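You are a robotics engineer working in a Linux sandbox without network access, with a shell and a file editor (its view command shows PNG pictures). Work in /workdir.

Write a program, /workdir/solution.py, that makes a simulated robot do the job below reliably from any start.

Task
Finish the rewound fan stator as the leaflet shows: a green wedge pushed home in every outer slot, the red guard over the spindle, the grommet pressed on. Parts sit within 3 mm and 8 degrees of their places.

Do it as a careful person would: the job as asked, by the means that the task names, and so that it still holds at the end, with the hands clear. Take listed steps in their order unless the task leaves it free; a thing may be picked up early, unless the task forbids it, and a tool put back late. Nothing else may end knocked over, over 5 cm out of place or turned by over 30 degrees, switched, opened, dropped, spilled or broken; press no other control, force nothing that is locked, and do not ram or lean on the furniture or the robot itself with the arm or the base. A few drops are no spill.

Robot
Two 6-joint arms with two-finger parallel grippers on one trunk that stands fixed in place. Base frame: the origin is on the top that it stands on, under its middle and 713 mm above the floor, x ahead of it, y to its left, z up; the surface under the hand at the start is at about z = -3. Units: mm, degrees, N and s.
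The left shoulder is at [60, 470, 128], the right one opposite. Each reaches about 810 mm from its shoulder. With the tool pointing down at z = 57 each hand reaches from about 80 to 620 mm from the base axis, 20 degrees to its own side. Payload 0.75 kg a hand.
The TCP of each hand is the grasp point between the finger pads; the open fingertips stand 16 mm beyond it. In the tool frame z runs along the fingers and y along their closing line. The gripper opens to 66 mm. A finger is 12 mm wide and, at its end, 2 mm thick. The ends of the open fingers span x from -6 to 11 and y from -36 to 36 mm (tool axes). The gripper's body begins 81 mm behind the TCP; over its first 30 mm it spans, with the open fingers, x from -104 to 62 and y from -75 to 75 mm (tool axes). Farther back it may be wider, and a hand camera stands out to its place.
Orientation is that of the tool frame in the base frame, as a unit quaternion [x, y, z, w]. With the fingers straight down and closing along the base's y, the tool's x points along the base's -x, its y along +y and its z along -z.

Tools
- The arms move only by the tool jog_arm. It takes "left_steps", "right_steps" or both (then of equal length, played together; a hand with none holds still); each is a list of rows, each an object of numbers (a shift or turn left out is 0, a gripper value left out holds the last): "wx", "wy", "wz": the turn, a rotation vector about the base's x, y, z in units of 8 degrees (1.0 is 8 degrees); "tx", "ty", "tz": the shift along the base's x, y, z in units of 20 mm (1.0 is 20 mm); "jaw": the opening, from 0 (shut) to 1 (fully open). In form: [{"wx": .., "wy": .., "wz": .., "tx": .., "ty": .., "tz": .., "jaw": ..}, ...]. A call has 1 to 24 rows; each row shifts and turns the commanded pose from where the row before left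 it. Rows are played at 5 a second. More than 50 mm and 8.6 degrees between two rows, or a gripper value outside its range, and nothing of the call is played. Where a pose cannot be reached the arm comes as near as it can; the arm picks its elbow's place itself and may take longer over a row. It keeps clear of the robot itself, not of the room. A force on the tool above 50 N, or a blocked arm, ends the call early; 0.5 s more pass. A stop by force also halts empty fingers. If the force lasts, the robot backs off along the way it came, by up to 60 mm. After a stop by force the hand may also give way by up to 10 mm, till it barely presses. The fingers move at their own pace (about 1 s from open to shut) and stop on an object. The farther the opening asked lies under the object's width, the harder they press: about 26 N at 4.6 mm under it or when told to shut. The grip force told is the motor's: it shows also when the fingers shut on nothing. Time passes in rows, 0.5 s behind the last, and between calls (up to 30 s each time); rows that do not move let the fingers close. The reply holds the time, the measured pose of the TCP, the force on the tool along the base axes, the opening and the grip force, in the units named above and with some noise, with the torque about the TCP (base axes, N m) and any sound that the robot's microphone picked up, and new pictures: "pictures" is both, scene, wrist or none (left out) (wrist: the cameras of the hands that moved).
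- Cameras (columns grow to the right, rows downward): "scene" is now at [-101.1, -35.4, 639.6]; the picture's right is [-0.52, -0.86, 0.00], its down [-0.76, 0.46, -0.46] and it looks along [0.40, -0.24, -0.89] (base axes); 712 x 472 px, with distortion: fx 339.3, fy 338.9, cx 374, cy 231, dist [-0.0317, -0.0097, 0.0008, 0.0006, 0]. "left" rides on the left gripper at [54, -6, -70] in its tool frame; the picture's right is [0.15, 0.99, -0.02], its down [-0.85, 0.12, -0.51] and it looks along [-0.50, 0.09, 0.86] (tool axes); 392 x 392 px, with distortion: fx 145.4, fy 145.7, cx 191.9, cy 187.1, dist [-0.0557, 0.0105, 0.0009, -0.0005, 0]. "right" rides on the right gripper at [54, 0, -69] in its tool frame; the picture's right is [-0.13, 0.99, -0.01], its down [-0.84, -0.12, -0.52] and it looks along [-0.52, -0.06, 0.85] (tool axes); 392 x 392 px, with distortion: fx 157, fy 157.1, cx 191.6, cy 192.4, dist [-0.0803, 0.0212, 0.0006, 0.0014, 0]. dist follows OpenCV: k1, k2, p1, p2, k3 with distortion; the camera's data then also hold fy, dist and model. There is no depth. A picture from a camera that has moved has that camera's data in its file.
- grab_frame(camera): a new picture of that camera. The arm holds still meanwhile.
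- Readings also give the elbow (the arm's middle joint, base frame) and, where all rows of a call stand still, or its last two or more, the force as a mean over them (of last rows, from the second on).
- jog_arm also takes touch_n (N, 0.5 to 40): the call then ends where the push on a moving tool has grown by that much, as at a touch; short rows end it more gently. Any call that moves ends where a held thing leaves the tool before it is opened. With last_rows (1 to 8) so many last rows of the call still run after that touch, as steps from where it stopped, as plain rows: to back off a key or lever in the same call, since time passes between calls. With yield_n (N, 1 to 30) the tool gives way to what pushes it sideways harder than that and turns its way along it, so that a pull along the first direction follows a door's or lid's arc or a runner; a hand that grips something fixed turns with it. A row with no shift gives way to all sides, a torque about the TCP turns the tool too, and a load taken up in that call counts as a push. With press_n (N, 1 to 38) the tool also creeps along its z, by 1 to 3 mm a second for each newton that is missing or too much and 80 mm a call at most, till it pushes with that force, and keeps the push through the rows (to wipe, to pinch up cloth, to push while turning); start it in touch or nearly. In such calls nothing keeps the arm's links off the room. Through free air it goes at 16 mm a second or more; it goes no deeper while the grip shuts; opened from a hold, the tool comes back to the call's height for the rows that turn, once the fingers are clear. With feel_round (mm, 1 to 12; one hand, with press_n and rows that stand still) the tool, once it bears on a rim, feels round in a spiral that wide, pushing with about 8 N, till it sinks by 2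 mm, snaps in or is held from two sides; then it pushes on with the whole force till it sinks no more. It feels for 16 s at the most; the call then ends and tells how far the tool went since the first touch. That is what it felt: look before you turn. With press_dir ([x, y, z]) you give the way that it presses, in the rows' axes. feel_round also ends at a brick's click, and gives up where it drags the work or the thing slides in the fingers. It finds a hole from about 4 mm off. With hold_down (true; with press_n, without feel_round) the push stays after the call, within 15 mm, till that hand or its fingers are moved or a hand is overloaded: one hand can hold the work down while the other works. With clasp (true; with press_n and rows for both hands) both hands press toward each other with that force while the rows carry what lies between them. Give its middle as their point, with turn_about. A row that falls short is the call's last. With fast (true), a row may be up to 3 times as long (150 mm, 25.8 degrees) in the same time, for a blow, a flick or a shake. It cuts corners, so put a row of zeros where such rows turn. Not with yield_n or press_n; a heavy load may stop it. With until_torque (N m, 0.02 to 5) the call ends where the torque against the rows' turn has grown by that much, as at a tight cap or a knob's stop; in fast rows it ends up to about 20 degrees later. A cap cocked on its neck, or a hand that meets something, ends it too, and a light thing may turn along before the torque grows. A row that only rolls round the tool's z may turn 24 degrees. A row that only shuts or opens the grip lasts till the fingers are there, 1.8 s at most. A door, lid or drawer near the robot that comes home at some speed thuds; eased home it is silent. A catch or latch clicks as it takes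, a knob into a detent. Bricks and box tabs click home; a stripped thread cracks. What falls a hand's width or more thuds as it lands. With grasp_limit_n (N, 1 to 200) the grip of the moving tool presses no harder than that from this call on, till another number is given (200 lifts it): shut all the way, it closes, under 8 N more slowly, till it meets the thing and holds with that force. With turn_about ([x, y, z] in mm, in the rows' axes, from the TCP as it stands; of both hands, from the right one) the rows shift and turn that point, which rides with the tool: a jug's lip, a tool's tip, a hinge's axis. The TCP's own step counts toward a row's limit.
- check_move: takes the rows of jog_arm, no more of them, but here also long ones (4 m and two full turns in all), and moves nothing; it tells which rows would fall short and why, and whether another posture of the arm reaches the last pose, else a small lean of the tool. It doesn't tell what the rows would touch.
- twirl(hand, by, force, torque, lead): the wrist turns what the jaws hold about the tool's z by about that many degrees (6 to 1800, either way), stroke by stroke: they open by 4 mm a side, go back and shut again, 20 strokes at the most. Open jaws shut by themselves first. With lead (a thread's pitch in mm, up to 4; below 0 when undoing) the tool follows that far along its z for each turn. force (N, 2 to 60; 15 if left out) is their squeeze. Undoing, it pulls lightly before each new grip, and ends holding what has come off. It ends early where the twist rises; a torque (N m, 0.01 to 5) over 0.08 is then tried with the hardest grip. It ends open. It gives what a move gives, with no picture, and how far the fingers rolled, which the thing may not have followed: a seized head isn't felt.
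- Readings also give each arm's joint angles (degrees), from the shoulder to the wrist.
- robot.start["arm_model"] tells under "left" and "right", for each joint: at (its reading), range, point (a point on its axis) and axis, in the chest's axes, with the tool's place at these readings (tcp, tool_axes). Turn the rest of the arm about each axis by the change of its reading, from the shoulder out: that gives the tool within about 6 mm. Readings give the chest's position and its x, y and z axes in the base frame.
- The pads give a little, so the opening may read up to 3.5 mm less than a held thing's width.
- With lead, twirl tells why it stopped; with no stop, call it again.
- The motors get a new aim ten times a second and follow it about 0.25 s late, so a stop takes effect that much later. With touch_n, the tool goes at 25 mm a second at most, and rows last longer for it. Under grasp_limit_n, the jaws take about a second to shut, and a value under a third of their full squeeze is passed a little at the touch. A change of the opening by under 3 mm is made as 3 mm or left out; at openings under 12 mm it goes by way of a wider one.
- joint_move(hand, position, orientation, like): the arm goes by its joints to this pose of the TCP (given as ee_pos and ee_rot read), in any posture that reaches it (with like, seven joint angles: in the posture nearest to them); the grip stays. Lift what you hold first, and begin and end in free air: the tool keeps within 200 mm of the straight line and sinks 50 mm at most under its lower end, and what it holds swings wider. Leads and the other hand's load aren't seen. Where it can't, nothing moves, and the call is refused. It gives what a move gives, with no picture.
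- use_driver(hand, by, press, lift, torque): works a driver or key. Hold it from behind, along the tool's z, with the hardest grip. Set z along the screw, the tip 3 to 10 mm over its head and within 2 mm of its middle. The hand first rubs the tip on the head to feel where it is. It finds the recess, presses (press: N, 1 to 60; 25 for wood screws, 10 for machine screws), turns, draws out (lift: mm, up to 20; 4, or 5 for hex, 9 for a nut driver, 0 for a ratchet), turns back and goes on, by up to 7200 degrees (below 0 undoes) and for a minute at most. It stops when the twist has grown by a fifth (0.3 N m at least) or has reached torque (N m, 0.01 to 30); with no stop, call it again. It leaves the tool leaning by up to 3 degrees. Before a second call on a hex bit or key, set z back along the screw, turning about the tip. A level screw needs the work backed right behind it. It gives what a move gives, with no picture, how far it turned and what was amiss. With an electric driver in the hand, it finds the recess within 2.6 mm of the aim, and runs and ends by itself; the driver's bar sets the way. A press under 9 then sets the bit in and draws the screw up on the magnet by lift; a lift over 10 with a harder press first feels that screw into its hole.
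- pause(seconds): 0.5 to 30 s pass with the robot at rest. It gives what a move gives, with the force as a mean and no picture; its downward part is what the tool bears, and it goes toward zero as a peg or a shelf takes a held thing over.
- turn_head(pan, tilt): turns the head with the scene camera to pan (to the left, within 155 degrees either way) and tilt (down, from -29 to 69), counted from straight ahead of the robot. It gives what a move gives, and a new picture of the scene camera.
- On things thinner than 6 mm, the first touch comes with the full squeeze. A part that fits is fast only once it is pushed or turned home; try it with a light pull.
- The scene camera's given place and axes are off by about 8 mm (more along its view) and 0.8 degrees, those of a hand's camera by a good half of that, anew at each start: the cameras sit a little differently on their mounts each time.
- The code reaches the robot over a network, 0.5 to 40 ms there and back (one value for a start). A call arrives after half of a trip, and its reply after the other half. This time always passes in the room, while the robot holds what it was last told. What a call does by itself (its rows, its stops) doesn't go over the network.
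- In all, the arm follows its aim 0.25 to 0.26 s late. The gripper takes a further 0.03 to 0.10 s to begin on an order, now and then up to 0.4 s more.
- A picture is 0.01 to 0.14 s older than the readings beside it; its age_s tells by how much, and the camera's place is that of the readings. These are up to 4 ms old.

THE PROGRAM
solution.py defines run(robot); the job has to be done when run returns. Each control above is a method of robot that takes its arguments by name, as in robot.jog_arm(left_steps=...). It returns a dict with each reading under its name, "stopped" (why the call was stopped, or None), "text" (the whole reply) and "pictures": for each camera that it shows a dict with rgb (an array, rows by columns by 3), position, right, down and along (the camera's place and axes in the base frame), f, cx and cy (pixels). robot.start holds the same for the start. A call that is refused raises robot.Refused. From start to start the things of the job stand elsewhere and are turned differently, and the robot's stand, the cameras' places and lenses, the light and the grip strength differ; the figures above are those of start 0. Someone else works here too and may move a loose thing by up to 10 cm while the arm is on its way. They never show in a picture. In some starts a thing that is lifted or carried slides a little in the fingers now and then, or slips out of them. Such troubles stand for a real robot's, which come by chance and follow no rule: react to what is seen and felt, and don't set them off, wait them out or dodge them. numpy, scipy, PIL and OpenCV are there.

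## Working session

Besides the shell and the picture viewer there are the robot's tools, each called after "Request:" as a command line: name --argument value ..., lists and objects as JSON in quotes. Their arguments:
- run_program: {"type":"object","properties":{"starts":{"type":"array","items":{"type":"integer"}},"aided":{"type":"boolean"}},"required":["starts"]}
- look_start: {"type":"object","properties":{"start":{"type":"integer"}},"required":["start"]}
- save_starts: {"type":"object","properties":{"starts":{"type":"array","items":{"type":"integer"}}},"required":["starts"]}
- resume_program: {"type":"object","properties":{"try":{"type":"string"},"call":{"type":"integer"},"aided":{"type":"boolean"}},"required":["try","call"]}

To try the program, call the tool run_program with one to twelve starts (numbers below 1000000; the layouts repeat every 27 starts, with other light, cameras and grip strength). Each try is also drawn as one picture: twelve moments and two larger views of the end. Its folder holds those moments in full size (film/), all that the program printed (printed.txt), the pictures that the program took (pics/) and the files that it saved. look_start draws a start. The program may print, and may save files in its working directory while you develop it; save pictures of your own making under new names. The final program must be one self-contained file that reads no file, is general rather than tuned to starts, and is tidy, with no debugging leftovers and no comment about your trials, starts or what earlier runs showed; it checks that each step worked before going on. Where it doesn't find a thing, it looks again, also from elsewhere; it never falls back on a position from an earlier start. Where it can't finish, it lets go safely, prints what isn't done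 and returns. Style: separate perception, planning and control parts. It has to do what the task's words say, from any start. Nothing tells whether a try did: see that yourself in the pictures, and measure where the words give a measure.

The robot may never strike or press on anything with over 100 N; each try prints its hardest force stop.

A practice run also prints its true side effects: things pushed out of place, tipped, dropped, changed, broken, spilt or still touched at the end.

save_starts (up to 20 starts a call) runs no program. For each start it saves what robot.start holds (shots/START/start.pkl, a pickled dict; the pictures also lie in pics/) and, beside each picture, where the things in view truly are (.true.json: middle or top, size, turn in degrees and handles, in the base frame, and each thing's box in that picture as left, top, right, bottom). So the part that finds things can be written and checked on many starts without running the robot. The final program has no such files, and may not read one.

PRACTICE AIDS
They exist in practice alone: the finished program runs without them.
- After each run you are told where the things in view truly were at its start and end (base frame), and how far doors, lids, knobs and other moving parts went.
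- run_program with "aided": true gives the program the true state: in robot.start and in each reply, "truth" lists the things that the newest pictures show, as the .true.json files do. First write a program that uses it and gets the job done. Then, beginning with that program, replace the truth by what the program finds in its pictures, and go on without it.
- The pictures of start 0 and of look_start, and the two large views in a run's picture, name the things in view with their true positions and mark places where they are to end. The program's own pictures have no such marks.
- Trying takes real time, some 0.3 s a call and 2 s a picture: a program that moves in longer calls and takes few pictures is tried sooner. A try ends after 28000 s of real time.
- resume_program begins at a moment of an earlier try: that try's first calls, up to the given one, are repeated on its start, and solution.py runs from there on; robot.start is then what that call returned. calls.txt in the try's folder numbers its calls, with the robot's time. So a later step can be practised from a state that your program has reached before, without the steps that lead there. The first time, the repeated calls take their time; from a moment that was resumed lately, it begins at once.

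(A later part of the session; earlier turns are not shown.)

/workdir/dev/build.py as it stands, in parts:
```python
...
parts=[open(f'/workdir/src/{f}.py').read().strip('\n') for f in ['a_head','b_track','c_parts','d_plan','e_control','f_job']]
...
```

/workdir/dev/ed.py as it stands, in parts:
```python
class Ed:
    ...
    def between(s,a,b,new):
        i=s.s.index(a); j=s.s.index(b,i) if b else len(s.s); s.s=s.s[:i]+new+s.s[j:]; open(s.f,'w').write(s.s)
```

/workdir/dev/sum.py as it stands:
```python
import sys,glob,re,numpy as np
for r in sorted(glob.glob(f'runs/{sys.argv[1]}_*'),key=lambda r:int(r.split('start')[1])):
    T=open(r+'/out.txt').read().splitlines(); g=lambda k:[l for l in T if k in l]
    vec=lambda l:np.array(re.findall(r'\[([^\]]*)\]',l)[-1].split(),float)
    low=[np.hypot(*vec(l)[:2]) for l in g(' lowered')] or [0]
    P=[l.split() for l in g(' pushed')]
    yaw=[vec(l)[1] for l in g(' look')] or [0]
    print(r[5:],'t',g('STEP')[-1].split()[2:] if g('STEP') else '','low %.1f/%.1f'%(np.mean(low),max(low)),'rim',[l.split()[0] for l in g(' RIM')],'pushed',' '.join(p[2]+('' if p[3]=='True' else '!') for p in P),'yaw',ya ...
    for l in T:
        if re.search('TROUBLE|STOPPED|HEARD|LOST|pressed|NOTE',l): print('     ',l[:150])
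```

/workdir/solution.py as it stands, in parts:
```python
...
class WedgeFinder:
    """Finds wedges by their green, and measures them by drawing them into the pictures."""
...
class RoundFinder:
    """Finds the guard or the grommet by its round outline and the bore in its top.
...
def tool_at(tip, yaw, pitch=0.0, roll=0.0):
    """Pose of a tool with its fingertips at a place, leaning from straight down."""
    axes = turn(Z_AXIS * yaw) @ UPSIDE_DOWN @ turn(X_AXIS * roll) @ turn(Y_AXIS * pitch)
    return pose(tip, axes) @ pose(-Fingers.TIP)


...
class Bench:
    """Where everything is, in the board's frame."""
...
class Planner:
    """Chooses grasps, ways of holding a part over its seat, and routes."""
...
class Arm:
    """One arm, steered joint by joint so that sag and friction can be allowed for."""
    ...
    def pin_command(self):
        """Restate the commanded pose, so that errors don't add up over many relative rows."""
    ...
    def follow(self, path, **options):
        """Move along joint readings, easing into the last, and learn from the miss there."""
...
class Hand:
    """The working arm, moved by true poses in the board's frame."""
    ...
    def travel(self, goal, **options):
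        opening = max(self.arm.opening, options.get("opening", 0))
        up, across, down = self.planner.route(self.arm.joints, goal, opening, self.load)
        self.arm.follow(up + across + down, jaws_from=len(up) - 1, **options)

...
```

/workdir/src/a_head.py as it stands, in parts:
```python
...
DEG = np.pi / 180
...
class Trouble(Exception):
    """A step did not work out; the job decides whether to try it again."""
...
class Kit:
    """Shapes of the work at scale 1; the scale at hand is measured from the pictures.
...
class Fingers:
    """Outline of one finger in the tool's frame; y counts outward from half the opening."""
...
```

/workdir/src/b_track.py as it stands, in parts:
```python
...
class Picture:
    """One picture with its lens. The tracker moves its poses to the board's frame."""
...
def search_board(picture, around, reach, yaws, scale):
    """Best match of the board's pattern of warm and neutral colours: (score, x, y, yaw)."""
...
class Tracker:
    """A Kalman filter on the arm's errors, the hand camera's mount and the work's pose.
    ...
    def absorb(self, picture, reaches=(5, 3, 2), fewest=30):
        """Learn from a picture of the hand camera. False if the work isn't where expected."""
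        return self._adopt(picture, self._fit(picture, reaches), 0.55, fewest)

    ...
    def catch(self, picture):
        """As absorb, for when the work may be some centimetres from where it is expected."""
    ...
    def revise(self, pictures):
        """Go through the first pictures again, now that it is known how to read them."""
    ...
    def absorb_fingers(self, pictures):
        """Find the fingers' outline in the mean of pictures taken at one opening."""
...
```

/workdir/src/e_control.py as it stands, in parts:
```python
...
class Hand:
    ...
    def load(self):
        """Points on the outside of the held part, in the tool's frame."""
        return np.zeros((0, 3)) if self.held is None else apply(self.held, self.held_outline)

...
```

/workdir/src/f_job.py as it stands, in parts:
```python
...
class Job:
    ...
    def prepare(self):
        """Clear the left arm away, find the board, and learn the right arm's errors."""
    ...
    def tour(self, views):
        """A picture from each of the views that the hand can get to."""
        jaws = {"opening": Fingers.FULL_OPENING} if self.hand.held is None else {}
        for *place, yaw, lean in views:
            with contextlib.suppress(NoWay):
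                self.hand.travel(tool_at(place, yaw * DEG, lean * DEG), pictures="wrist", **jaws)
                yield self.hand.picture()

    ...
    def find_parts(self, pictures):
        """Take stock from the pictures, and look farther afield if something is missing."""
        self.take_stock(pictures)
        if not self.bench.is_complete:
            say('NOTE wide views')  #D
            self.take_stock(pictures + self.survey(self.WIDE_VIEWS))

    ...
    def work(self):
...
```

Request:
run_program --starts '[1,4,5]' --aided true

```text
start 1: the program ran to its end; ended at 402 s after 143 calls; force stops 0; side effects: none; picture: runs/026_start1/film.png
truly, at the start (base frame, mm): red guard disc middle [152.0, 83.0, 11.0], turned 162.0 degrees; black rubber grommet middle [229.0, -363.0, 10.0], turned 61.0 degrees; green slot wedge middle [194.0, -227.0, 19.0], turned -130.0 degrees; green slot wedge middle [182.0, -262.0, 19.0], turned -85.0 degrees; green slot wedge middle [185.0, -294.0, 19.0], turned 95.0 degrees; green slot wedge middle [234.0, -222.0, 19.0], turned 111.0 degrees; green slot wedge middle [203.0, -265.0, 19.0], turned 89.0 degrees; green slot wedge middle [248.0, -279.0, 19.0], turned 85.0 degrees; stator leaflet middle [395.0, -106.0, 126.0], turned -85.0 degrees; rewound fan stator middle [192.0, -128.0, 56.0], turned -85.0 degrees; wedging board middle [192.0, -128.0, 14.0], turned -85.0 degrees; ball bearing middle [646.0, 208.0, 59.0], turned -85.0 degrees; part wound stator middle [646.0, 206.0, 54.0], turned -85.0 degrees
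truly, at the end (base frame, mm): red guard disc middle [152.0, 83.0, 11.0], turned 162.0 degrees; black rubber grommet middle [229.0, -363.0, 10.0], turned 61.0 degrees; green slot wedge middle [161.0, -57.0, 19.0], turned 93.0 degrees; green slot wedge middle [161.0, 3.0, 19.0], turned -85.0 degrees; green slot wedge middle [158.0, 35.0, 19.0], turned -79.0 degrees; green slot wedge middle [220.0, -5.0, 19.0], turned 78.0 degrees; green slot wedge middle [201.0, 6.0, 19.0], turned 95.0 degrees; green slot wedge middle [200.0, 53.0, 19.0], turned -97.0 degrees; green slot wedge middle [182.0, -262.0, 19.0], turned -85.0 degrees; green slot wedge middle [185.0, -294.0, 19.0], turned 95.0 degrees; green slot wedge middle [234.0, -222.0, 19.0], turned 111.0 degrees; green slot wedge middle [204.0, -265.0, 19.0], turned 89.0 degrees; rewound fan stator middle [191.0, -127.0, 56.0], turned -86.0 degrees; wedging board middle [192.0, -128.0, 14.0], turned -85.0 degrees; stator leaflet middle [395.0, -106.0, 126.0], turned -85.0 degrees; ball bearing middle [646.0, 208.0, 59.0], turned -85.0 degrees

start 4: the program ran to its end; ended at 331 s after 119 calls; force stops 0; side effects: none; picture: runs/026_start4/film.png
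truly, at the start (base frame, mm): red guard disc middle [322.0, 30.0, 10.0], turned 60.0 degrees; black rubber grommet middle [212.0, -416.0, 9.0], turned -132.0 degrees; green slot wedge middle [264.0, -85.0, 18.0], turned 78.0 degrees; green slot wedge middle [266.0, -52.0, 18.0], turned 92.0 degrees; green slot wedge middle [309.0, -55.0, 18.0], turned 86.0 degrees; green slot wedge middle [311.0, -22.0, 18.0], turned 86.0 degrees; green slot wedge middle [249.0, -293.0, 18.0], turned -103.0 degrees; green slot wedge middle [229.0, -336.0, 18.0], turned -115.0 degrees; green slot wedge middle [275.0, -294.0, 18.0], turned -125.0 degrees; rewound fan stator middle [278.0, -190.0, 56.0], turned -94.0 degrees; stator leaflet middle [481.0, -200.0, 122.0], turned -94.0 degrees; wedging board middle [278.0, -190.0, 13.0], turned -94.0 degrees
truly, at the end (base frame, mm): red guard disc middle [322.0, 30.0, 10.0], turned 60.0 degrees; black rubber grommet middle [212.0, -416.0, 9.0], turned -132.0 degrees; green slot wedge middle [264.0, -85.0, 18.0], turned 78.0 degrees; green slot wedge middle [267.0, -51.0, 18.0], turned 92.0 degrees; green slot wedge middle [269.0, -18.0, 18.0], turned 86.0 degrees; green slot wedge middle [308.0, -107.0, 18.0], turned 53.0 degrees; green slot wedge middle [309.0, -54.0, 18.0], turned 86.0 degrees; green slot wedge middle [311.0, -21.0, 18.0], turned 86.0 degrees; green slot wedge middle [230.0, -335.0, 18.0], turned -115.0 degrees; green slot wedge middle [262.0, -359.0, 18.0], turned -107.0 degrees; rewound fan stator middle [278.0, -190.0, 56.0], turned -94.0 degrees; wedging board middle [278.0, -190.0, 13.0], turned -94.0 degrees; stator leaflet middle [485.0, -194.0, 122.0], turned -89.0 degrees

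start 5: the program ran to its end; ended at 461 s after 159 calls; force stops 0; side effects: none; picture: runs/026_start5/film.png
truly, at the start (base frame, mm): red guard disc middle [179.0, 99.0, 8.0], turned -68.0 degrees; black rubber grommet middle [257.0, -338.0, 7.0], turned -36.0 degrees; green slot wedge middle [177.0, -13.0, 16.0], turned 81.0 degrees; green slot wedge middle [157.0, 1.0, 16.0], turned 97.0 degrees; green slot wedge middle [167.0, 35.0, 16.0], turned 89.0 degrees; green slot wedge middle [200.0, 6.0, 16.0], turned 96.0 degrees; green slot wedge middle [211.0, 30.0, 16.0], turned -86.0 degrees; green slot wedge middle [173.0, -246.0, 16.0], turned 97.0 degrees; green slot wedge middle [208.0, -277.0, 16.0], turned -78.0 degrees; green slot wedge middle [216.0, -293.0, 16.0], turned 108.0 degrees; green slot wedge middle [215.0, -239.0, 16.0], turned 86.0 degrees; green slot wedge middle [234.0, -271.0, 16.0], turned -84.0 degrees; green slot wedge middle [256.0, -308.0, 16.0], turned -98.0 degrees; stator leaflet middle [397.0, -106.0, 116.0], turned -83.0 degrees; rewound fan stator middle [196.0, -135.0, 55.0], turned -83.0 degrees
truly, at the end (base frame, mm): red guard disc middle [179.0, 99.0, 8.0], turned -68.0 degrees; black rubber grommet middle [257.0, -338.0, 7.0], turned -36.0 degrees; green slot wedge middle [177.0, -13.0, 16.0], turned 81.0 degrees; green slot wedge middle [158.0, 1.0, 16.0], turned 97.0 degrees; green slot wedge middle [167.0, 36.0, 16.0], turned 89.0 degrees; green slot wedge middle [208.0, -48.0, 16.0], turned 97.0 degrees; green slot wedge middle [200.0, 6.0, 16.0], turned 96.0 degrees; green slot wedge middle [212.0, 30.0, 16.0], turned -86.0 degrees; green slot wedge middle [173.0, -246.0,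 16.0], turned 97.0 degrees; green slot wedge middle [208.0, -276.0, 16.0], turned -78.0 degrees; green slot wedge middle [216.0, -293.0, 16.0], turned 108.0 degrees; green slot wedge middle [215.0, -238.0, 16.0], turned 86.0 degrees; green slot wedge middle [234.0, -271.0, 16.0], turned -84.0 degrees; rewound fan stator middle [196.0, -136.0, 55.0], turned -83.0 degrees; wedging board middle [196.0, -135.0, 11.0], turned -83.0 degrees; stator leaflet middle [397.0, -106.0, 116.0], turned -83.0 degrees
Setback: the fingers didn't close on the wedge. Looking again.
```

```bash
cd /workdir && python dev/sum.py 026; python - <<'E'
import pickle,glob,numpy as np
L=pickle.load(open('runs/026_start4/log.pkl','rb')); last=None
for i,(n,k,o) in enumerate(L):
    for t in o.get('truth') or []:
        if 'leaflet' in t['name'] and (t['centre'],t['yaw'])!=last: last=(t['centre'],t['yaw']); print(i,t,o.get('stack'),o.get('right_ee_pos'))
import json
out=[]
for f in sorted(glob.glob('shots/*/pics/*scene.true.json')):
    T=json.load(open(f)); T=T if isinstance(T,list) else T.get('things',T)
    g=lambda n:[t for t in T if n in t['name']]
    if g('leaflet') and g('rewound'):
        l,s=g('leaflet')[0],g('rewound')[0]; a=np.radians(s['yaw']); d=np.array(l['centre'])-s['centre']
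        out.append((int(f.split('/')[1]),round(d[0]*np.cos(a)+d[1]*np.sin(a)),round(-d[0]*np.sin(a)+d[1]*np.cos(a)),round(l['yaw']-s['yaw']),[round(x) for x in l['size']]))
print(sorted(out))
E
```

```text
026_start1 t ['11', '367.1'] low 0.6/0.6 rim [] pushed 5.9! yaw -0.26
      25 NOTE laying down at 150 -110 -8 60
      45 NOTE wide views
      139  pressed 0.2 True
026_start4 t ['11', '298.8'] low 0.7/0.7 rim [] pushed 5.0! yaw 0.69
      22 NOTE laying down at 200 45 0 100
      115  pressed 0.9 True
026_start5 t ['11', '426.9'] low 0.9/0.9 rim [] pushed 5.7! yaw 0.1
      25 NOTE laying down at 20 -30 50 120
      65 TROUBLE the fingers didn't close on the wedge
      155  pressed 0.7 True
0 {'name': 'stator leaflet', 'centre': [481.0, -200.0, 122.0], 'size': [405.0, 186.0, 256.0], 'yaw': -94.0, 'tilt': 0, 'foot_top_z': [-6.0, 250.0]} None [322.4, -413.0, 273.8]
23 {'name': 'stator leaflet', 'centre': [485.0, -194.0, 122.0], 'size': [405.0, 186.0, 256.0], 'yaw': -89.0, 'tilt': 0, 'foot_top_z': [-6.0, 250.0]} ['_work', 'travel', 'follow', 'send'] [315.9, -390.3, 62.1]
[(0, -4, 203, 0, [401, 184, 253]), (1, -4, 204, 0, [411, 188, 260]), (2, -5, 204, 0, [417, 191, 263]), (3, -6, 203, 0, [395, 181, 250]), (4, -4, 203, 0, [405, 186, 256]), (5, -4, 203, 0, [394, 181, 249]), (6, -1, 203, 0, [409, 187, 258]), (7, 39, 186, 2, [402, 184, 254]), (8, -6, 204, 0, [401, 184, 254]), (9, -5, 204, 0, [411, 188, 260]), (10, -7, 204, 0, [400, 183, 253]), (11, -5, 203, 0, [388, 178, 245]), (12, -5, 204, 0, [392, 180, 247]), (13, -6, 205, 0, [413, 190, 261]), (14, -5, 204, 0, [406, 186, 256]), (15, -5, 204, 0, [409, 188, 259]), (16, -5, 204, 0, [416, 191, 263]), (17, -6, 204, 0, [405, 186, 256]), (18, -5, 204, 0, [398, 182, 251]), (19, -4, 204, 0, [396, 182, 250]), (20, -4, 205, 0, [416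, 191, 263]), (21, -5, 205, 0, [418, 192, 264]), (22, -5, 204, 0, [411, 189, 260]), (23, -6, 204, 0, [404, 185, 255]), (25, -6, 203, 0, [389, 178, 246]), (26, -4, 204, 0, [396, 182, 250]), (27, -4, 203, 0, [401, 184, 253]), (28, -4, 204, 0, [411, 188, 260]), (29, -5, 204, 0, [417, 191, 263]), (54, -4, 203, 0, [401, 184, 253]), (56, -5, 204, 0, [417, 191, 263])]
```

```bash
cd /workdir && python - <<'E'
import glob,re,collections
c=collections.Counter()
for r in sorted(glob.glob('runs/02[2-6]_*')):
    S=[max(eval(l.split('catch')[1])) for l in open(r+'/out.txt') if ' catch' in l][:11]
    c[tuple(i for i,s in enumerate(S) if s<0.7)]+=1
print(c)
exec(open('dev/ed.py').read())
e=Ed('f_job.py')
e.between('    def prepare','    def tour','''    def prepare(self):
        """Clear the left arm away, find the board, learn the right arm's errors, find the parts."""
        left = Arm(self.robot, "left")
        with contextlib.suppress(NoWay):
            left.follow(np.linspace(left.joints, self.PARKED, 10))
        pictures = next(filter(None, map(self.calibrate, self.board_sightings())), None)
        if pictures is None:
            raise Trouble("the board is not to be seen")
        self.scale = self.tracker.scale
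        self.wedge_finder = WedgeFinder(self.scale, pictures)
        self.finders = {shape: RoundFinder(shape, self.scale) for shape in Kit.ROUND_PARTS}
        self.find_parts(pictures)

    def board_sightings(self):
        """Rough poses of the board from the scene camera, the head turning on for each further one."""
        for gaze in (None, *self.GAZES):
            reading = self.robot.turn_head(**gaze) if gaze else self.robot.grab_frame(camera="scene")
            score, x, y, yaw = search_board(Picture(reading["pictures"]["scene"]), self.WORKSPACE, 300,
                                            np.arange(-135, -44, 2.5) * DEG, Kit.USUAL_SCALE)
            if score > 0.45:
                yield x, y, self.WORKSPACE[2], yaw

    def calibrate(self, board):
        """Go over the board with the hand camera. Returns the pictures, if they match the work."""
        first = Picture(self.robot.start["pictures"]["right"], self.arm.chain, self.robot.start)
        self.tracker = Tracker(self.arm.chain, first, board)
        self.bench = Bench(self.tracker)
        self.planner = Planner(self.tracker, self.bench)
        self.hand = Hand(self.arm, self.tracker, self.planner)
        self.arm.pin_command()
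        self.robot.tag = 'survey'  #D
        pictures, misses = [], 0
        for picture in self.tour(self.VIEWS):
            pictures.append(picture)
            misses += not self.tracker.catch(picture)
            if misses >= 3:
                return None
        self.robot.tag = ''  #D
        matched = self.tracker.revise(pictures)
        if len(matched) < len(self.VIEWS) - 3 or not self.tracker.absorb_fingers(pictures):
            return None
        for picture in matched:
            self.tracker.absorb(picture, (2, 2))
        return matched

''')
e('''    PARKED =''','''    WORKSPACE = (280, -100, 5)
    GAZES = [{"pan": pan, "tilt": tilt} for pan, tilt in ((-30, 55), (0, 55), (-55, 55), (-30, 65))]
    PARKED =''')
e('tool_at((60, 0, 200), 90 * DEG)','tool_at((0, 10, 200), 90 * DEG)')
e('''self.hand.travel(self.CLEAR, opening=Fingers.FULL_OPENING if self.hand.held is None else 0)''','''self.hand.travel(self.CLEAR, pictures="wrist")''')
e('and take the hand clear of the work."""','and take it clear, for a last picture of the work."""')
e('(Trouble, robot.Refused)','(Trouble, robot.Refused, np.linalg.LinAlgError)')
e=Ed('b_track.py')
e('''board, 1.06, 0.2''','''board, Kit.USUAL_SCALE, 0.2''')
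e=Ed('a_head.py')
e('''    BOARD_HALF, BOARD_THICK''','''    USUAL_SCALE = 1.06
    BOARD_HALF, BOARD_THICK''')
E
python dev/build.py final; awk 'length>110 {print FILENAME": "FNR": "length}' solution.py | wc -l;  awk 'length>120' solution.py | wc -l; python dev/build.py
```

```text
Counter({(): 29})
1880 lines
29
8
1955 lines
```

Request:
run_program --starts '[57,58,59,60,61,62,63,64,65,66,67,68]' --aided true

```text
start 57: the program ran to its end; ended at 930 s after 456 calls; force stops 0; side effects: none; picture: runs/027_start57/film.png
truly, at the start (base frame, mm): red guard disc middle [294.0, 17.0, 12.0], turned 68.0 degrees; black rubber grommet middle [284.0, -436.0, 11.0], turned 80.0 degrees; green slot wedge middle [269.0, -115.0, 20.0], turned 93.0 degrees; green slot wedge middle [249.0, -90.0, 20.0], turned -96.0 degrees; green slot wedge middle [249.0, -31.0, 20.0], turned 122.0 degrees; green slot wedge middle [291.0, -123.0, 20.0], turned 99.0 degrees; green slot wedge middle [291.0, -90.0, 20.0], turned 84.0 degrees; green slot wedge middle [298.0, -35.0, 20.0], turned -84.0 degrees; green slot wedge middle [242.0, -310.0, 20.0], turned 108.0 degrees; green slot wedge middle [230.0, -360.0, 20.0], turned 106.0 degrees; green slot wedge middle [227.0, -412.0, 20.0], turned 61.0 degrees; green slot wedge middle [273.0, -324.0, 20.0], turned -65.0 degrees; green slot wedge middle [279.0, -357.0, 20.0], turned 103.0 degrees; green slot wedge middle [313.0, -395.0, 20.0], turned 74.0 degrees; stator leaflet middle [474.0, -221.0, 121.0], turned -90.0 degrees; rewound fan stator middle [270.0, -227.0, 58.0], turned -90.0 degrees
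truly, at the end (base frame, mm): red guard disc middle [270.0, -226.0, 60.0], turned 56.0 degrees; black rubber grommet middle [270.0, -227.0, 102.0], turned 126.0 degrees; green slot wedge middle [254.0, -170.0, 49.0], turned 106.0 degrees; green slot wedge middle [256.0, -284.0, 49.0], turned -104.0 degrees; green slot wedge middle [213.0, -213.0, 48.0], turned 165.0 degrees; green slot wedge middle [214.0, -243.0, 49.0], turned -164.0 degrees; green slot wedge middle [230.0, -269.0, 49.0], turned -134.0 degrees; green slot wedge middle [228.0, -186.0, 49.0], turned -45.0 degrees; green slot wedge middle [285.0, -170.0, 49.0], turned -104.0 degrees; green slot wedge middle [327.0, -242.0, 48.0], turned 166.0 degrees; green slot wedge middle [286.0, -284.0, 49.0], turned 106.0 degrees; green slot wedge middle [311.0, -185.0, 48.0], turned 46.0 degrees; green slot wedge middle [327.0, -211.0, 49.0], turned -164.0 degrees; green slot wedge middle [312.0, -268.0, 48.0], turned 136.0 degrees; rewound fan stator middle [270.0, -227.0, 58.0], turned -89.0 degrees; wedging board middle [270.0, -227.0, 15.0], turned -90.0 degrees
All wedges, the guard and the grommet are home.

start 58: the program ran to its end; ended at 880 s after 419 calls; force stops 0; side effects: none; picture: runs/027_start58/film.png
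truly, at the start (base frame, mm): red guard disc middle [322.0, 30.0, 10.0], turned 60.0 degrees; black rubber grommet middle [212.0, -416.0, 9.0], turned -132.0 degrees; green slot wedge middle [264.0, -85.0, 18.0], turned 78.0 degrees; green slot wedge middle [266.0, -52.0, 18.0], turned 92.0 degrees; green slot wedge middle [269.0, -18.0, 18.0], turned 86.0 degrees; green slot wedge middle [308.0, -108.0, 18.0], turned 53.0 degrees; green slot wedge middle [309.0, -55.0, 18.0], turned 86.0 degrees; green slot wedge middle [311.0, -22.0, 18.0], turned 86.0 degrees; green slot wedge middle [229.0, -336.0, 18.0], turned -115.0 degrees; green slot wedge middle [262.0, -359.0, 18.0], turned -107.0 degrees; green slot wedge middle [269.0, -326.0, 18.0], turned 123.0 degrees; rewound fan stator middle [278.0, -190.0, 56.0], turned -94.0 degrees; stator leaflet middle [481.0, -200.0, 122.0], turned -94.0 degrees
truly, at the end (base frame, mm): red guard disc middle [278.0, -190.0, 58.0], turned 45.0 degrees; black rubber grommet middle [278.0, -190.0, 101.0], turned -98.0 degrees; green slot wedge middle [240.0, -145.0, 47.0], turned 131.0 degrees; green slot wedge middle [222.0, -171.0, 46.0], turned 161.0 degrees; green slot wedge middle [258.0, -246.0, 47.0], turned 71.0 degrees; green slot wedge middle [297.0, -135.0, 46.0], turned -110.0 degrees; green slot wedge middle [220.0, -201.0, 47.0], turned -169.0 degrees; green slot wedge middle [233.0, -229.0, 46.0], turned -140.0 degrees; green slot wedge middle [267.0, -132.0, 46.0], turned -79.0 degrees; green slot wedge middle [316.0, -235.0, 47.0], turned -49.0 degrees; green slot wedge middle [323.0, -152.0, 46.0], turned 41.0 degrees; green slot wedge middle [288.0, -248.0, 46.0], turned 101.0 degrees; rewound fan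 stator middle [278.0, -190.0, 56.0], turned -94.0 degrees; wedging board middle [278.0, -190.0, 13.0], turned -94.0 degrees; stator leaflet middle [481.0, -200.0, 122.0], turned -94.0 degrees
All wedges, the guard and the grommet are home.

start 59: the program ran to its end; ended at 1039 s after 529 calls; force stops 0; side effects: none; picture: runs/027_start59/film.png
truly, at the start (base frame, mm): red guard disc middle [179.0, 99.0, 8.0], turned -68.0 degrees; black rubber grommet middle [257.0, -338.0, 7.0], turned -36.0 degrees; green slot wedge middle [177.0, -13.0, 16.0], turned 81.0 degrees; green slot wedge middle [157.0, 1.0, 16.0], turned 97.0 degrees; green slot wedge middle [167.0, 35.0, 16.0], turned 89.0 degrees; green slot wedge middle [207.0, -49.0, 16.0], turned 97.0 degrees; green slot wedge middle [200.0, 6.0, 16.0], turned 96.0 degrees; green slot wedge middle [211.0, 30.0, 16.0], turned -86.0 degrees; green slot wedge middle [216.0, -293.0, 16.0], turned 108.0 degrees; stator leaflet middle [397.0, -106.0, 116.0], turned -83.0 degrees; rewound fan stator middle [196.0, -135.0, 55.0], turned -83.0 degrees; wedging board middle [196.0, -135.0, 11.0], turned -83.0 degrees
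truly, at the end (base frame, mm): red guard disc middle [195.0, -136.0, 57.0], turned -80.0 degrees; black rubber grommet middle [195.0, -136.0, 99.0], turned -33.0 degrees; green slot wedge middle [169.0, -82.0, 44.0], turned 115.0 degrees; green slot wedge middle [190.0, -196.0, 45.0], turned 86.0 degrees; green slot wedge middle [136.0, -131.0, 44.0], turned 172.0 degrees; green slot wedge middle [200.0, -77.0, 44.0], turned 85.0 degrees; green slot wedge middle [161.0, -185.0, 44.0], turned -125.0 degrees; green slot wedge middle [146.0, -102.0, 44.0], turned -39.0 degrees; green slot wedge middle [249.0, -111.0, 44.0], turned -155.0 degrees; green slot wedge middle [254.0, -141.0, 44.0], turned -4.0 degrees; green slot wedge middle [244.0, -170.0, 44.0], turned 145.0 degrees; green slot wedge middle [229.0, -87.0, 45.0], turned -125.0 degrees; green slot wedge middle [141.0, -162.0, 44.0], turned 24.0 degrees; green slot wedge middle [220.0, -190.0, 44.0], turned -64.0 degrees; rewound fan stator middle [195.0, -136.0, 55.0], turned -80.0 degrees; wedging board middle [195.0, -136.0, 11.0], turned -83.0 degrees
All wedges, the guard and the grommet are home.

start 60: the program ran to its end; ended at 928 s after 447 calls; force stops 0; side effects: none; picture: runs/027_start60/film.png
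truly, at the start (base frame, mm): red guard disc middle [201.0, 133.0, 15.0], turned -17.0 degrees; black rubber grommet middle [215.0, -355.0, 14.0], turned -25.0 degrees; green slot wedge middle [177.0, -7.0, 24.0], turned 97.0 degrees; green slot wedge middle [191.0, 23.0, 24.0], turned 67.0 degrees; green slot wedge middle [174.0, 84.0, 24.0], turned 81.0 degrees; green slot wedge middle [236.0, -27.0, 24.0], turned 105.0 degrees; green slot wedge middle [237.0, 28.0, 24.0], turned -113.0 degrees; green slot wedge middle [218.0, 66.0, 24.0], turned 91.0 degrees; green slot wedge middle [159.0, -223.0, 24.0], turned 84.0 degrees; green slot wedge middle [190.0, -262.0, 24.0], turned -92.0 degrees; green slot wedge middle [163.0, -301.0, 24.0], turned 92.0 degrees; green slot wedge middle [236.0, -295.0, 24.0], turned -91.0 degrees; stator leaflet middle [408.0, -104.0, 127.0], turned -87.0 degrees; rewound fan stator middle [205.0, -116.0, 64.0], turned -87.0 degrees; wedging board middle [205.0, -116.0, 18.0], turned -87.0 degrees; ball bearing middle [670.0, 206.0, 64.0], turned -87.0 degrees
truly, at the end (base frame, mm): red guard disc middle [205.0, -115.0, 66.0], turned -34.0 degrees; black rubber grommet middle [205.0, -116.0, 111.0], turned -1.0 degrees; green slot wedge middle [163.0, -162.0, 54.0], turned -132.0 degrees; green slot wedge middle [247.0, -70.0, 54.0], turned -132.0 degrees; green slot wedge middle [186.0, -56.0, 53.0], turned 107.0 degrees; green slot wedge middle [264.0, -97.0, 54.0], turned -162.0 degrees; green slot wedge middle [218.0, -55.0, 54.0], turned 78.0 degrees; green slot wedge middle [191.0, -176.0, 54.0], turned 78.0 degrees; green slot wedge middle [251.0, -158.0, 53.0], turned 138.0 degrees; green slot wedge middle [146.0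, -135.0, 53.0], turned 17.0 degrees; green slot wedge middle [224.0, -175.0, 54.0], turned 108.0 degrees; green slot wedge middle [266.0, -129.0, 54.0], turned -12.0 degrees; green slot wedge middle [144.0, -103.0, 53.0], turned 167.0 degrees; green slot wedge middle [159.0, -74.0, 54.0], turned -43.0 degrees; rewound fan stator middle [205.0, -116.0, 64.0], turned -87.0 degrees; wedging board middle [205.0, -116.0, 18.0], turned -87.0 degrees
truly, parts that move: red side cutters handle turns from 0 (shut) to 38 (open) degrees: -0 at the start, -0 to -0 on the way, -0 at the end
All wedges, the guard and the grommet are home.

start 61: the program ran to its end; ended at 914 s after 427 calls; force stops 0; side effects: none; picture: runs/027_start61/film.png
truly, at the start (base frame, mm): red guard disc middle [290.0, 93.0, 13.0], turned -77.0 degrees; black rubber grommet middle [303.0, -362.0, 12.0], turned -52.0 degrees; green slot wedge middle [279.0, -55.0, 21.0], turned -102.0 degrees; green slot wedge middle [270.0, -6.0, 21.0], turned 93.0 degrees; green slot wedge middle [268.0, 27.0, 21.0], turned -91.0 degrees; green slot wedge middle [326.0, -28.0, 21.0], turned -89.0 degrees; green slot wedge middle [325.0, 1.0, 21.0], turned -78.0 degrees; green slot wedge middle [316.0, 43.0, 21.0], turned 86.0 degrees; green slot wedge middle [268.0, -255.0, 21.0], turned 95.0 degrees; green slot wedge middle [284.0, -277.0, 21.0], turned -84.0 degrees; green slot wedge middle [285.0, -310.0, 21.0], turned -85.0 degrees; green slot wedge middle [339.0, -234.0, 21.0], turned -59.0 degrees; green slot wedge middle [325.0, -274.0, 21.0], turned 94.0 degrees; green slot wedge middle [317.0, -329.0, 21.0], turned 102.0 degrees; stator leaflet middle [485.0, -169.0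, 124.0], turned -85.0 degrees; rewound fan stator middle [297.0, -140.0, 58.0], turned -87.0 degrees
truly, at the end (base frame, mm): red guard disc middle [298.0, -139.0, 60.0], turned -92.0 degrees; black rubber grommet middle [298.0, -140.0, 102.0], turned -20.0 degrees; green slot wedge middle [353.0, -122.0, 49.0], turned -162.0 degrees; green slot wedge middle [259.0, -183.0, 48.0], turned -132.0 degrees; green slot wedge middle [286.0, -196.0, 48.0], turned -102.0 degrees; green slot wedge middle [336.0, -96.0, 49.0], turned 48.0 degrees; green slot wedge middle [310.0, -83.0, 49.0], turned -102.0 degrees; green slot wedge middle [280.0, -85.0, 48.0], turned -71.0 degrees; green slot wedge middle [341.0, -178.0, 49.0], turned 138.0 degrees; green slot wedge middle [241.0, -128.0, 48.0], turned -12.0 degrees; green slot wedge middle [255.0, -101.0, 48.0], turned -42.0 degrees; green slot wedge middle [355.0, -152.0, 48.0], turned -12.0 degrees; green slot wedge middle [243.0, -158.0, 49.0], turned -162.0 degrees; green slot wedge middle [316.0, -195.0, 48.0], turned 108.0 degrees; rewound fan stator middle [298.0, -140.0, 58.0], turned -87.0 degrees; wedging board middle [298.0, -140.0, 16.0], turned -87.0 degrees
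All wedges, the guard and the grommet are home.

start 62: the program ran to its end; ended at 925 s after 445 calls; force stops 0; side effects: none; picture: runs/027_start62/film.png
truly, at the start (base frame, mm): red guard disc middle [249.0, 94.0, 17.0], turned 142.0 degrees; black rubber grommet middle [279.0, -411.0, 16.0], turned -130.0 degrees; green slot wedge middle [266.0, -238.0, 26.0], turned 82.0 degrees; green slot wedge middle [242.0, -289.0, 26.0], turned -64.0 degrees; green slot wedge middle [288.0, -262.0, 26.0], turned -71.0 degrees; green slot wedge middle [287.0, -281.0, 26.0], turned 94.0 degrees; stator leaflet middle [480.0, -135.0, 127.0], turned -88.0 degrees; rewound fan stator middle [276.0, -148.0, 66.0], turned -88.0 degrees; wedging board middle [276.0, -148.0, 20.0], turned -88.0 degrees
truly, at the end (base frame, mm): red guard disc middle [277.0, -147.0, 68.0], turned 127.0 degrees; black rubber grommet middle [276.0, -148.0, 112.0], turned -86.0 degrees; green slot wedge middle [291.0, -87.0, 55.0], turned 77.0 degrees; green slot wedge middle [234.0, -193.0, 55.0], turned -133.0 degrees; green slot wedge middle [258.0, -88.0, 55.0], turned 107.0 degrees; green slot wedge middle [262.0, -208.0, 55.0], turned -103.0 degrees; green slot wedge middle [319.0, -102.0, 56.0], turned -133.0 degrees; green slot wedge middle [322.0, -190.0, 55.0], turned -42.0 degrees; green slot wedge middle [231.0, -105.0, 55.0], turned -42.0 degrees; green slot wedge middle [336.0, -129.0, 56.0], turned 17.0 degrees; green slot wedge middle [337.0, -162.0, 55.0], turned 167.0 degrees; green slot wedge middle [295.0, -207.0, 55.0], turned 108.0 degrees; rewound fan stator middle [276.0, -148.0, 66.0], turned -88.0 degrees; wedging board middle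 [276.0, -148.0, 20.0], turned -88.0 degrees; stator leaflet middle [480.0, -135.0, 127.0], turned -88.0 degrees
All wedges, the guard and the grommet are home.

start 63: the program ran to its end; ended at 987 s after 485 calls; force stops 0; side effects: none; picture: runs/027_start63/film.png
truly, at the start (base frame, mm): red guard disc middle [269.0, 131.0, 13.0], turned -119.0 degrees; black rubber grommet middle [216.0, -341.0, 12.0], turned -166.0 degrees; green slot wedge middle [185.0, -24.0, 21.0], turned -99.0 degrees; green slot wedge middle [234.0, -38.0, 21.0], turned 102.0 degrees; green slot wedge middle [242.0, 10.0, 21.0], turned -82.0 degrees; green slot wedge middle [179.0, -223.0, 21.0], turned -74.0 degrees; green slot wedge middle [200.0, -265.0, 21.0], turned -98.0 degrees; green slot wedge middle [229.0, -216.0, 21.0], turned 92.0 degrees; green slot wedge middle [228.0, -257.0, 21.0], turned -81.0 degrees; green slot wedge middle [265.0, -288.0, 21.0], turned 110.0 degrees; stator leaflet middle [425.0, -122.0, 127.0], turned -90.0 degrees; rewound fan stator middle [221.0, -127.0, 59.0], turned -90.0 degrees; wedging board middle [221.0, -127.0, 16.0], turned -90.0 degrees
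truly, at the end (base frame, mm): red guard disc middle [221.0, -127.0, 61.0], turned 31.0 degrees; black rubber grommet middle [221.0, -128.0, 103.0], turned -151.0 degrees; green slot wedge middle [236.0, -71.0, 49.0], turned 75.0 degrees; rewound fan stator middle [221.0, -128.0, 59.0], turned -90.0 degrees; wedging board middle [221.0, -127.0, 16.0], turned -90.0 degrees; stator leaflet middle [425.0, -122.0, 127.0], turned -90.0 degrees; red side cutters middle [632.0, -89.0, 5.0], turned 45.0 degrees
truly, parts that move: red side cutters handle turns from 0 (shut) to 38 (open) degrees: -0 at the start, -0 to -0 on the way, -0 at the end
All wedges, the guard and the grommet are home.

start 64: the program ran to its end; ended at 941 s after 450 calls; force stops 0; side effects: none; picture: runs/027_start64/film.png
truly, at the start (base frame, mm): red guard disc middle [247.0, 86.0, 15.0], turned 90.0 degrees; black rubber grommet middle [228.0, -384.0, 14.0], turned 40.0 degrees; green slot wedge middle [242.0, -20.0, 23.0], turned 66.0 degrees; green slot wedge middle [228.0, 17.0, 23.0], turned -98.0 degrees; green slot wedge middle [288.0, -48.0, 23.0], turned 56.0 degrees; green slot wedge middle [272.0, -19.0, 23.0], turned -84.0 degrees; green slot wedge middle [281.0, 31.0, 23.0], turned -65.0 degrees; green slot wedge middle [207.0, -286.0, 23.0], turned -83.0 degrees; green slot wedge middle [205.0, -307.0, 23.0], turned -114.0 degrees; green slot wedge middle [223.0, -342.0, 23.0], turned -91.0 degrees; green slot wedge middle [269.0, -272.0, 23.0], turned 89.0 degrees; green slot wedge middle [268.0, -307.0, 23.0], turned 89.0 degrees; green slot wedge middle [243.0, -350.0, 23.0], turned 91.0 degrees; stator leaflet middle [452.0, -160.0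, 124.0], turned -91.0 degrees; rewound fan stator middle [248.0, -163.0, 63.0], turned -91.0 degrees; wedging board middle [248.0, -163.0, 18.0], turned -91.0 degrees
truly, at the end (base frame, mm): red guard disc middle [248.0, -162.0, 65.0], turned 75.0 degrees; black rubber grommet middle [248.0, -162.0, 110.0], turned 67.0 degrees; green slot wedge middle [188.0, -177.0, 53.0], turned 15.0 degrees; green slot wedge middle [293.0, -119.0, 52.0], turned 44.0 degrees; green slot wedge middle [231.0, -221.0, 54.0], turned -106.0 degrees; green slot wedge middle [308.0, -147.0, 53.0], turned 14.0 degrees; green slot wedge middle [204.0, -205.0, 53.0], turned 44.0 degrees; green slot wedge middle [265.0, -103.0, 53.0], turned -106.0 degrees; green slot wedge middle [308.0, -179.0, 54.0], turned -16.0 degrees; green slot wedge middle [291.0, -206.0, 53.0], turned -45.0 degrees; green slot wedge middle [233.0, -102.0, 53.0], turned -76.0 degrees; green slot wedge middle [189.0, -145.0, 53.0], turned 165.0 degrees; green slot wedge middle [205.0, -118.0, 52.0], turned 134.0 degrees; green slot wedge middle [264.0, -222.0, 52.0], turned 104.0 degrees; rewound fan stator middle [248.0, -162.0, 63.0], turned -91.0 degrees; wedging board middle [248.0, -162.0, 18.0], turned -91.0 degrees
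truly, parts that move: red side cutters handle turns from 0 (shut) to 38 (open) degrees: -0 at the start, -0 to -0 on the way, -0 at the end
All wedges, the guard and the grommet are home.

start 65: the program ran to its end; ended at 1040 s after 492 calls; force stops 0; side effects: none; picture: runs/027_start65/film.png
truly, at the start (base frame, mm): red guard disc middle [248.0, 62.0, 16.0], turned 46.0 degrees; black rubber grommet middle [269.0, -434.0, 15.0], turned 73.0 degrees; green slot wedge middle [256.0, -99.0, 25.0], turned 71.0 degrees; green slot wedge middle [230.0, -41.0, 25.0], turned 100.0 degrees; green slot wedge middle [241.0, -7.0, 25.0], turned -84.0 degrees; green slot wedge middle [278.0, -4.0, 25.0], turned -74.0 degrees; green slot wedge middle [230.0, -385.0, 25.0], turned 101.0 degrees; rewound fan stator middle [276.0, -191.0, 65.0], turned -91.0 degrees; wedging board middle [276.0, -191.0, 19.0], turned -91.0 degrees; stator leaflet middle [479.0, -190.0, 122.0], turned -91.0 degrees
truly, at the end (base frame, mm): red guard disc middle [276.0, -192.0, 67.0], turned 31.0 degrees; black rubber grommet middle [276.0, -192.0, 111.0], turned 119.0 degrees; green slot wedge middle [321.0, -149.0, 54.0], turned 44.0 degrees; green slot wedge middle [293.0, -132.0, 54.0], turned 73.0 degrees; green slot wedge middle [261.0, -132.0, 54.0], turned -77.0 degrees; green slot wedge middle [231.0, -235.0, 54.0], turned 43.0 degrees; green slot wedge middle [258.0, -251.0, 54.0], turned 73.0 degrees; green slot wedge middle [233.0, -147.0, 54.0], turned -47.0 degrees; green slot wedge middle [336.0, -178.0, 54.0], turned -166.0 degrees; green slot wedge middle [335.0, -210.0, 54.0], turned 164.0 degrees; green slot wedge middle [290.0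, -252.0, 55.0], turned 103.0 degrees; green slot wedge middle [216.0, -206.0, 54.0], turned 13.0 degrees; green slot wedge middle [318.0, -237.0, 54.0], turned 133.0 degrees; green slot wedge middle [216.0, -174.0, 54.0], turned 164.0 degrees; rewound fan stator middle [276.0, -192.0, 65.0], turned -92.0 degrees; wedging board middle [275.0, -192.0, 19.0], turned -91.0 degrees
truly, parts that move: orange side cutters handle turns from 0 (shut) to 38 (open) degrees: 0 at the start, 0 to 0 on the way, 0 at the end
Setback: the guard is no longer where it lay. Looking again.
All wedges, the guard and the grommet are home.

start 66: the program ran to its end; ended at 931 s after 450 calls; force stops 0; side effects: none; picture: runs/027_start66/film.png
truly, at the start (base frame, mm): red guard disc middle [253.0, 92.0, 13.0], turned -25.0 degrees; black rubber grommet middle [257.0, -382.0, 12.0], turned -75.0 degrees; green slot wedge middle [200.0, -47.0, 22.0], turned -58.0 degrees; green slot wedge middle [198.0, 2.0, 22.0], turned 93.0 degrees; green slot wedge middle [196.0, 36.0, 22.0], turned 93.0 degrees; green slot wedge middle [243.0, -30.0, 22.0], turned 98.0 degrees; green slot wedge middle [241.0, 4.0, 22.0], turned -79.0 degrees; green slot wedge middle [239.0, 38.0, 22.0], turned -79.0 degrees; green slot wedge middle [229.0, -275.0, 22.0], turned 91.0 degrees; green slot wedge middle [275.0, -307.0, 22.0], turned -70.0 degrees; stator leaflet middle [430.0, -121.0, 121.0], turned -87.0 degrees; rewound fan stator middle [227.0, -137.0, 60.0], turned -87.0 degrees; wedging board middle [227.0, -137.0, 16.0], turned -87.0 degrees
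truly, at the end (base frame, mm): red guard disc middle [227.0, -137.0, 62.0], turned -40.0 degrees; black rubber grommet middle [227.0, -137.0, 105.0], turned -45.0 degrees; green slot wedge middle [284.0, -118.0, 51.0], turned 18.0 degrees; green slot wedge middle [170.0, -156.0, 50.0], turned -162.0 degrees; green slot wedge middle [187.0, -182.0, 51.0], turned -132.0 degrees; green slot wedge middle [182.0, -97.0, 50.0], turned 138.0 degrees; green slot wedge middle [169.0, -125.0, 51.0], turned -12.0 degrees; green slot wedge middle [215.0, -196.0, 51.0], turned -102.0 degrees; green slot wedge middle [208.0, -80.0, 50.0], turned -72.0 degrees; green slot wedge middle [272.0, -177.0, 50.0], turned 138.0 degrees; green slot wedge middle [267.0, -92.0, 51.0], turned 48.0 degrees; green slot wedge middle [286.0, -149.0, 50.0], turned 169.0 degrees; green slot wedge middle [239.0, -78.0, 50.0], turned -102.0 degrees; green slot wedge middle [246.0, -194.0, 50.0], turned -72.0 degrees; rewound fan stator middle [227.0, -137.0, 60.0], turned -87.0 degrees; wedging board middle [227.0, -137.0, 16.0], turned -87.0 degrees
All wedges, the guard and the grommet are home.

start 67: the program ran to its end; ended at 1000 s after 479 calls; force stops 0; side effects: none; picture: runs/027_start67/film.png
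truly, at the start (base frame, mm): red guard disc middle [247.0, 38.0, 13.0], turned 107.0 degrees; black rubber grommet middle [250.0, -451.0, 13.0], turned 60.0 degrees; green slot wedge middle [269.0, -96.0, 22.0], turned -67.0 degrees; green slot wedge middle [256.0, -65.0, 22.0], turned 80.0 degrees; green slot wedge middle [265.0, -15.0, 22.0], turned 116.0 degrees; green slot wedge middle [298.0, -67.0, 22.0], turned 94.0 degrees; green slot wedge middle [316.0, -46.0, 22.0], turned 98.0 degrees; stator leaflet middle [475.0, -208.0, 128.0], turned -93.0 degrees; rewound fan stator middle [270.0, -203.0, 59.0], turned -93.0 degrees; wedging board middle [270.0, -203.0, 16.0], turned -93.0 degrees
truly, at the end (base frame, mm): red guard disc middle [272.0, -202.0, 61.0], turned 92.0 degrees; black rubber grommet middle [271.0, -202.0, 103.0], turned 99.0 degrees; green slot wedge middle [259.0, -145.0, 49.0], turned 102.0 degrees; green slot wedge middle [253.0, -258.0, 50.0], turned 72.0 degrees; green slot wedge middle [228.0, -241.0, 49.0], turned -138.0 degrees; green slot wedge middle [284.0, -259.0, 50.0], turned 102.0 degrees; rewound fan stator middle [271.0, -202.0, 59.0], turned -93.0 degrees; wedging board middle [271.0, -202.0, 16.0], turned -93.0 degrees; stator leaflet middle [475.0, -208.0, 128.0], turned -93.0 degrees; red side cutters middle [683.0, -187.0, 6.0], turned 42.0 degrees
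truly, parts that move: red side cutters handle turns from 0 (shut) to 38 (open) degrees: -0 at the start, -0 to -0 on the way, -0 at the end
All wedges, the guard and the grommet are home.

start 68: the program ran to its end; ended at 937 s after 447 calls; force stops 0; side effects: none; picture: runs/027_start68/film.png
truly, at the start (base frame, mm): red guard disc middle [265.0, 85.0, 8.0], turned -109.0 degrees; black rubber grommet middle [341.0, -370.0, 7.0], turned -23.0 degrees; green slot wedge middle [244.0, -72.0, 16.0], turned -108.0 degrees; green slot wedge middle [237.0, -12.0, 16.0], turned -74.0 degrees; green slot wedge middle [230.0, 38.0, 16.0], turned 116.0 degrees; green slot wedge middle [284.0, -37.0, 16.0], turned 99.0 degrees; green slot wedge middle [278.0, -4.0, 16.0], turned 100.0 degrees; green slot wedge middle [272.0, 29.0, 16.0], turned -73.0 degrees; green slot wedge middle [279.0, -249.0, 16.0], turned 97.0 degrees; green slot wedge middle [267.0, -286.0, 16.0], turned 92.0 degrees; green slot wedge middle [272.0, -307.0, 16.0], turned 136.0 degrees; green slot wedge middle [305.0, -253.0, 16.0], turned -87.0 degrees; green slot wedge middle [317.0, -300.0, 16.0], turned 94.0 degrees; green slot wedge middle [343.0, -288.0, 16.0], turned 95.0 degrees; rewound fan stator middle [281.0, -143.0, 54.0], turned -80.0 degrees; stator leaflet middle [481.0, -103.0, 120.0], turned -80.0 degrees
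truly, at the end (base frame, mm): red guard disc middle [282.0, -142.0, 56.0], turned -124.0 degrees; black rubber grommet middle [282.0, -143.0, 98.0], turned 9.0 degrees; green slot wedge middle [276.0, -201.0, 45.0], turned 84.0 degrees; green slot wedge middle [223.0, -137.0, 44.0], turned -6.0 degrees; green slot wedge middle [288.0, -84.0, 45.0], turned 84.0 degrees; green slot wedge middle [234.0, -109.0, 44.0], turned 144.0 degrees; green slot wedge middle [228.0, -167.0, 45.0], turned -155.0 degrees; green slot wedge middle [248.0, -191.0, 45.0], turned 54.0 degrees; green slot wedge middle [258.0, -89.0, 45.0], turned 114.0 degrees; green slot wedge middle [336.0, -119.0, 44.0], turned -155.0 degrees; green slot wedge middle [330.0, -177.0, 45.0], turned 145.0 degrees; green slot wedge middle [316.0, -95.0, 44.0], turned 54.0 degrees; green slot wedge middle [306.0, -196.0, 44.0], turned 114.0 degrees; green slot wedge middle [340.0, -149.0, 45.0], turned 174.0 degrees; rewound fan stator middle [282.0, -143.0, 54.0], turned -81.0 degrees; wedging board middle [282.0, -143.0, 11.0], turned -80.0 degrees
All wedges, the guard and the grommet are home.
```

```bash
cd /workdir && cat > dev/ver.py <<'E'
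import sys,glob,pickle,numpy as np
for r in sorted(glob.glob(f'runs/{sys.argv[1]}_*')):
    L=pickle.load(open(r+'/log.pkl','rb')); S={}; R={}; st=None
    for n,k,o in L:
        T=o.get('truth') or []
        st=next((t for t in T if 'rewound' in t['name']),st)
        for t in T:
            d=np.array(t['centre'])-st['centre']
            if 'green' in t['name'] and np.hypot(*d[:2])<66: S[int(((np.degrees(np.arctan2(d[1],d[0]))-st['yaw'])%360)//30)]=(d[2],t['tilt'])
            if 'guard' in t['name'] or 'grommet' in t['name']: R[t['name'][-7:]]=(d.astype(int).tolist(),t['tilt'])
    z=[v[0] for v in S.values()]; print(r[5:],len(S),min(z),max(z),max(v[1] for v in S.values()),R)
E
python dev/ver.py 027; python dev/sum.py 027 | cut -c1-190
```

```text
027_start57 12 -10.0 -9.0 1 {'rd disc': ([0, 1, 2], 0), 'grommet': ([0, 0, 44], 0)}
027_start58 12 -10.0 -9.0 1 {'rd disc': ([0, 0, 2], 0), 'grommet': ([0, 0, 45], 0)}
027_start59 12 -11.0 -10.0 1 {'rd disc': ([0, 0, 2], 0), 'grommet': ([0, 0, 44], 0)}
027_start60 12 -11.0 -10.0 2 {'rd disc': ([0, 1, 2], 0), 'grommet': ([0, 0, 47], 0)}
027_start61 12 -10.0 -9.0 1 {'rd disc': ([0, 1, 2], 0), 'grommet': ([0, 0, 44], 0)}
027_start62 12 -11.0 -10.0 2 {'rd disc': ([1, 1, 2], 0), 'grommet': ([0, 0, 46], 0)}
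027_start63 12 -11.0 -9.0 1 {'rd disc': ([0, 1, 2], 0), 'grommet': ([0, 0, 44], 0)}
027_start64 12 -11.0 -9.0 1 {'rd disc': ([0, 0, 2], 0), 'grommet': ([0, 0, 47], 0)}
027_start65 12 -11.0 -10.0 1 {'rd disc': ([0, 0, 2], 0), 'grommet': ([0, 0, 46], 0)}
027_start66 12 -10.0 -9.0 2 {'rd disc': ([0, 0, 2], 0), 'grommet': ([0, 0, 45], 0)}
027_start67 12 -10.0 -9.0 1 {'rd disc': ([1, 0, 2], 0), 'grommet': ([0, 0, 44], 0)}
027_start68 12 -10.0 -9.0 2 {'rd disc': ([0, 1, 2], 0), 'grommet': ([0, 0, 44], 0)}
027_start57 t ['grommet', '868.2'] low 0.8/1.5 rim [] pushed 1.4 -0.0 2.1 1.2 1.0 1.6 2.2 0.8 0.1 2.7 0.9 0.9 5.7! 0.1 yaw 0.44
027_start58 t ['grommet', '812.6'] low 0.5/0.9 rim [] pushed 0.8 1.9 1.8 0.8 0.7 2.1 0.8 1.0 0.7 1.6 0.0 2.8 -0.2! 0.3 yaw -0.17
027_start59 t ['grommet', '966.5'] low 0.6/1.1 rim [] pushed -1.2 -1.9 0.8 2.2 2.0 0.6 0.5 0.7 0.9 2.0 0.9 0.2 -0.7! 0.1 yaw 3.34
027_start60 t ['grommet', '872.0'] low 0.6/1.1 rim [] pushed 1.4 1.9 1.8 2.2 1.8 2.4 0.5 1.4 0.8 1.3 1.8 0.8 -1.0! -0.3 yaw -0.03
027_start61 t ['grommet', '852.3'] low 0.8/1.5 rim [] pushed 0.6 2.6 0.5 2.2 1.6 2.0 1.1 0.7 1.5 1.5 0.9 1.1 -0.5! 0.7 yaw 0.15
027_start62 t ['grommet', '863.8'] low 0.9/1.9 rim [] pushed 1.5 0.8 0.5 1.3 1.6 0.6 0.5 1.2 1.3 1.8 -0.1 0.5 -2.2! 0.3 yaw -0.19
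027_start63 t ['grommet', '941.8'] low 0.8/1.9 rim [] pushed 0.7 2.2 1.9 0.8 2.0 1.7 1.4 2.0 0.8 1.7 0.4 0.7 -3.4! -3.2! yaw -0.25
      478  pressed -3.0 True
027_start64 t ['grommet', '886.9'] low 0.7/1.3 rim [] pushed 0.9 1.4 1.9 1.7 1.2 0.9 0.5 0.3 0.7 0.5 1.1 1.4 -0.3! -3.3! yaw -0.02
      443  pressed -3.5 True
027_start65 t ['grommet', '976.8'] low 0.7/1.3 rim [] pushed 1.0 0.7 -0.1 0.9 -0.6 0.4 0.6 -0.2 0.5 1.1 0.1 0.5 -0.7! -0.1 yaw -0.46
      400 TROUBLE the guard is no longer where it lay
027_start66 t ['grommet', '854.3'] low 0.7/1.6 rim [] pushed 0.7 0.9 1.2 1.7 1.3 0.3 0.9 1.0 2.0 0.5 2.3 1.5 -0.2! -0.5 yaw 0.27
027_start67 t ['grommet', '957.0'] low 0.4/1.2 rim [] pushed 1.7 0.6 0.2 2.3 1.1 1.2 -0.0 1.2 0.6 0.7 -0.6 1.3 -1.8! -3.5! yaw 0.32
      472  pressed -2.9 True
027_start68 t ['grommet', '889.2'] low 0.6/1.4 rim [] pushed 1.0 1.9 2.4 1.0 1.3 1.0 1.5 1.2 0.9 1.4 1.8 3.2 -0.4! -2.8! yaw -0.64
      440  pressed -3.1 True
```

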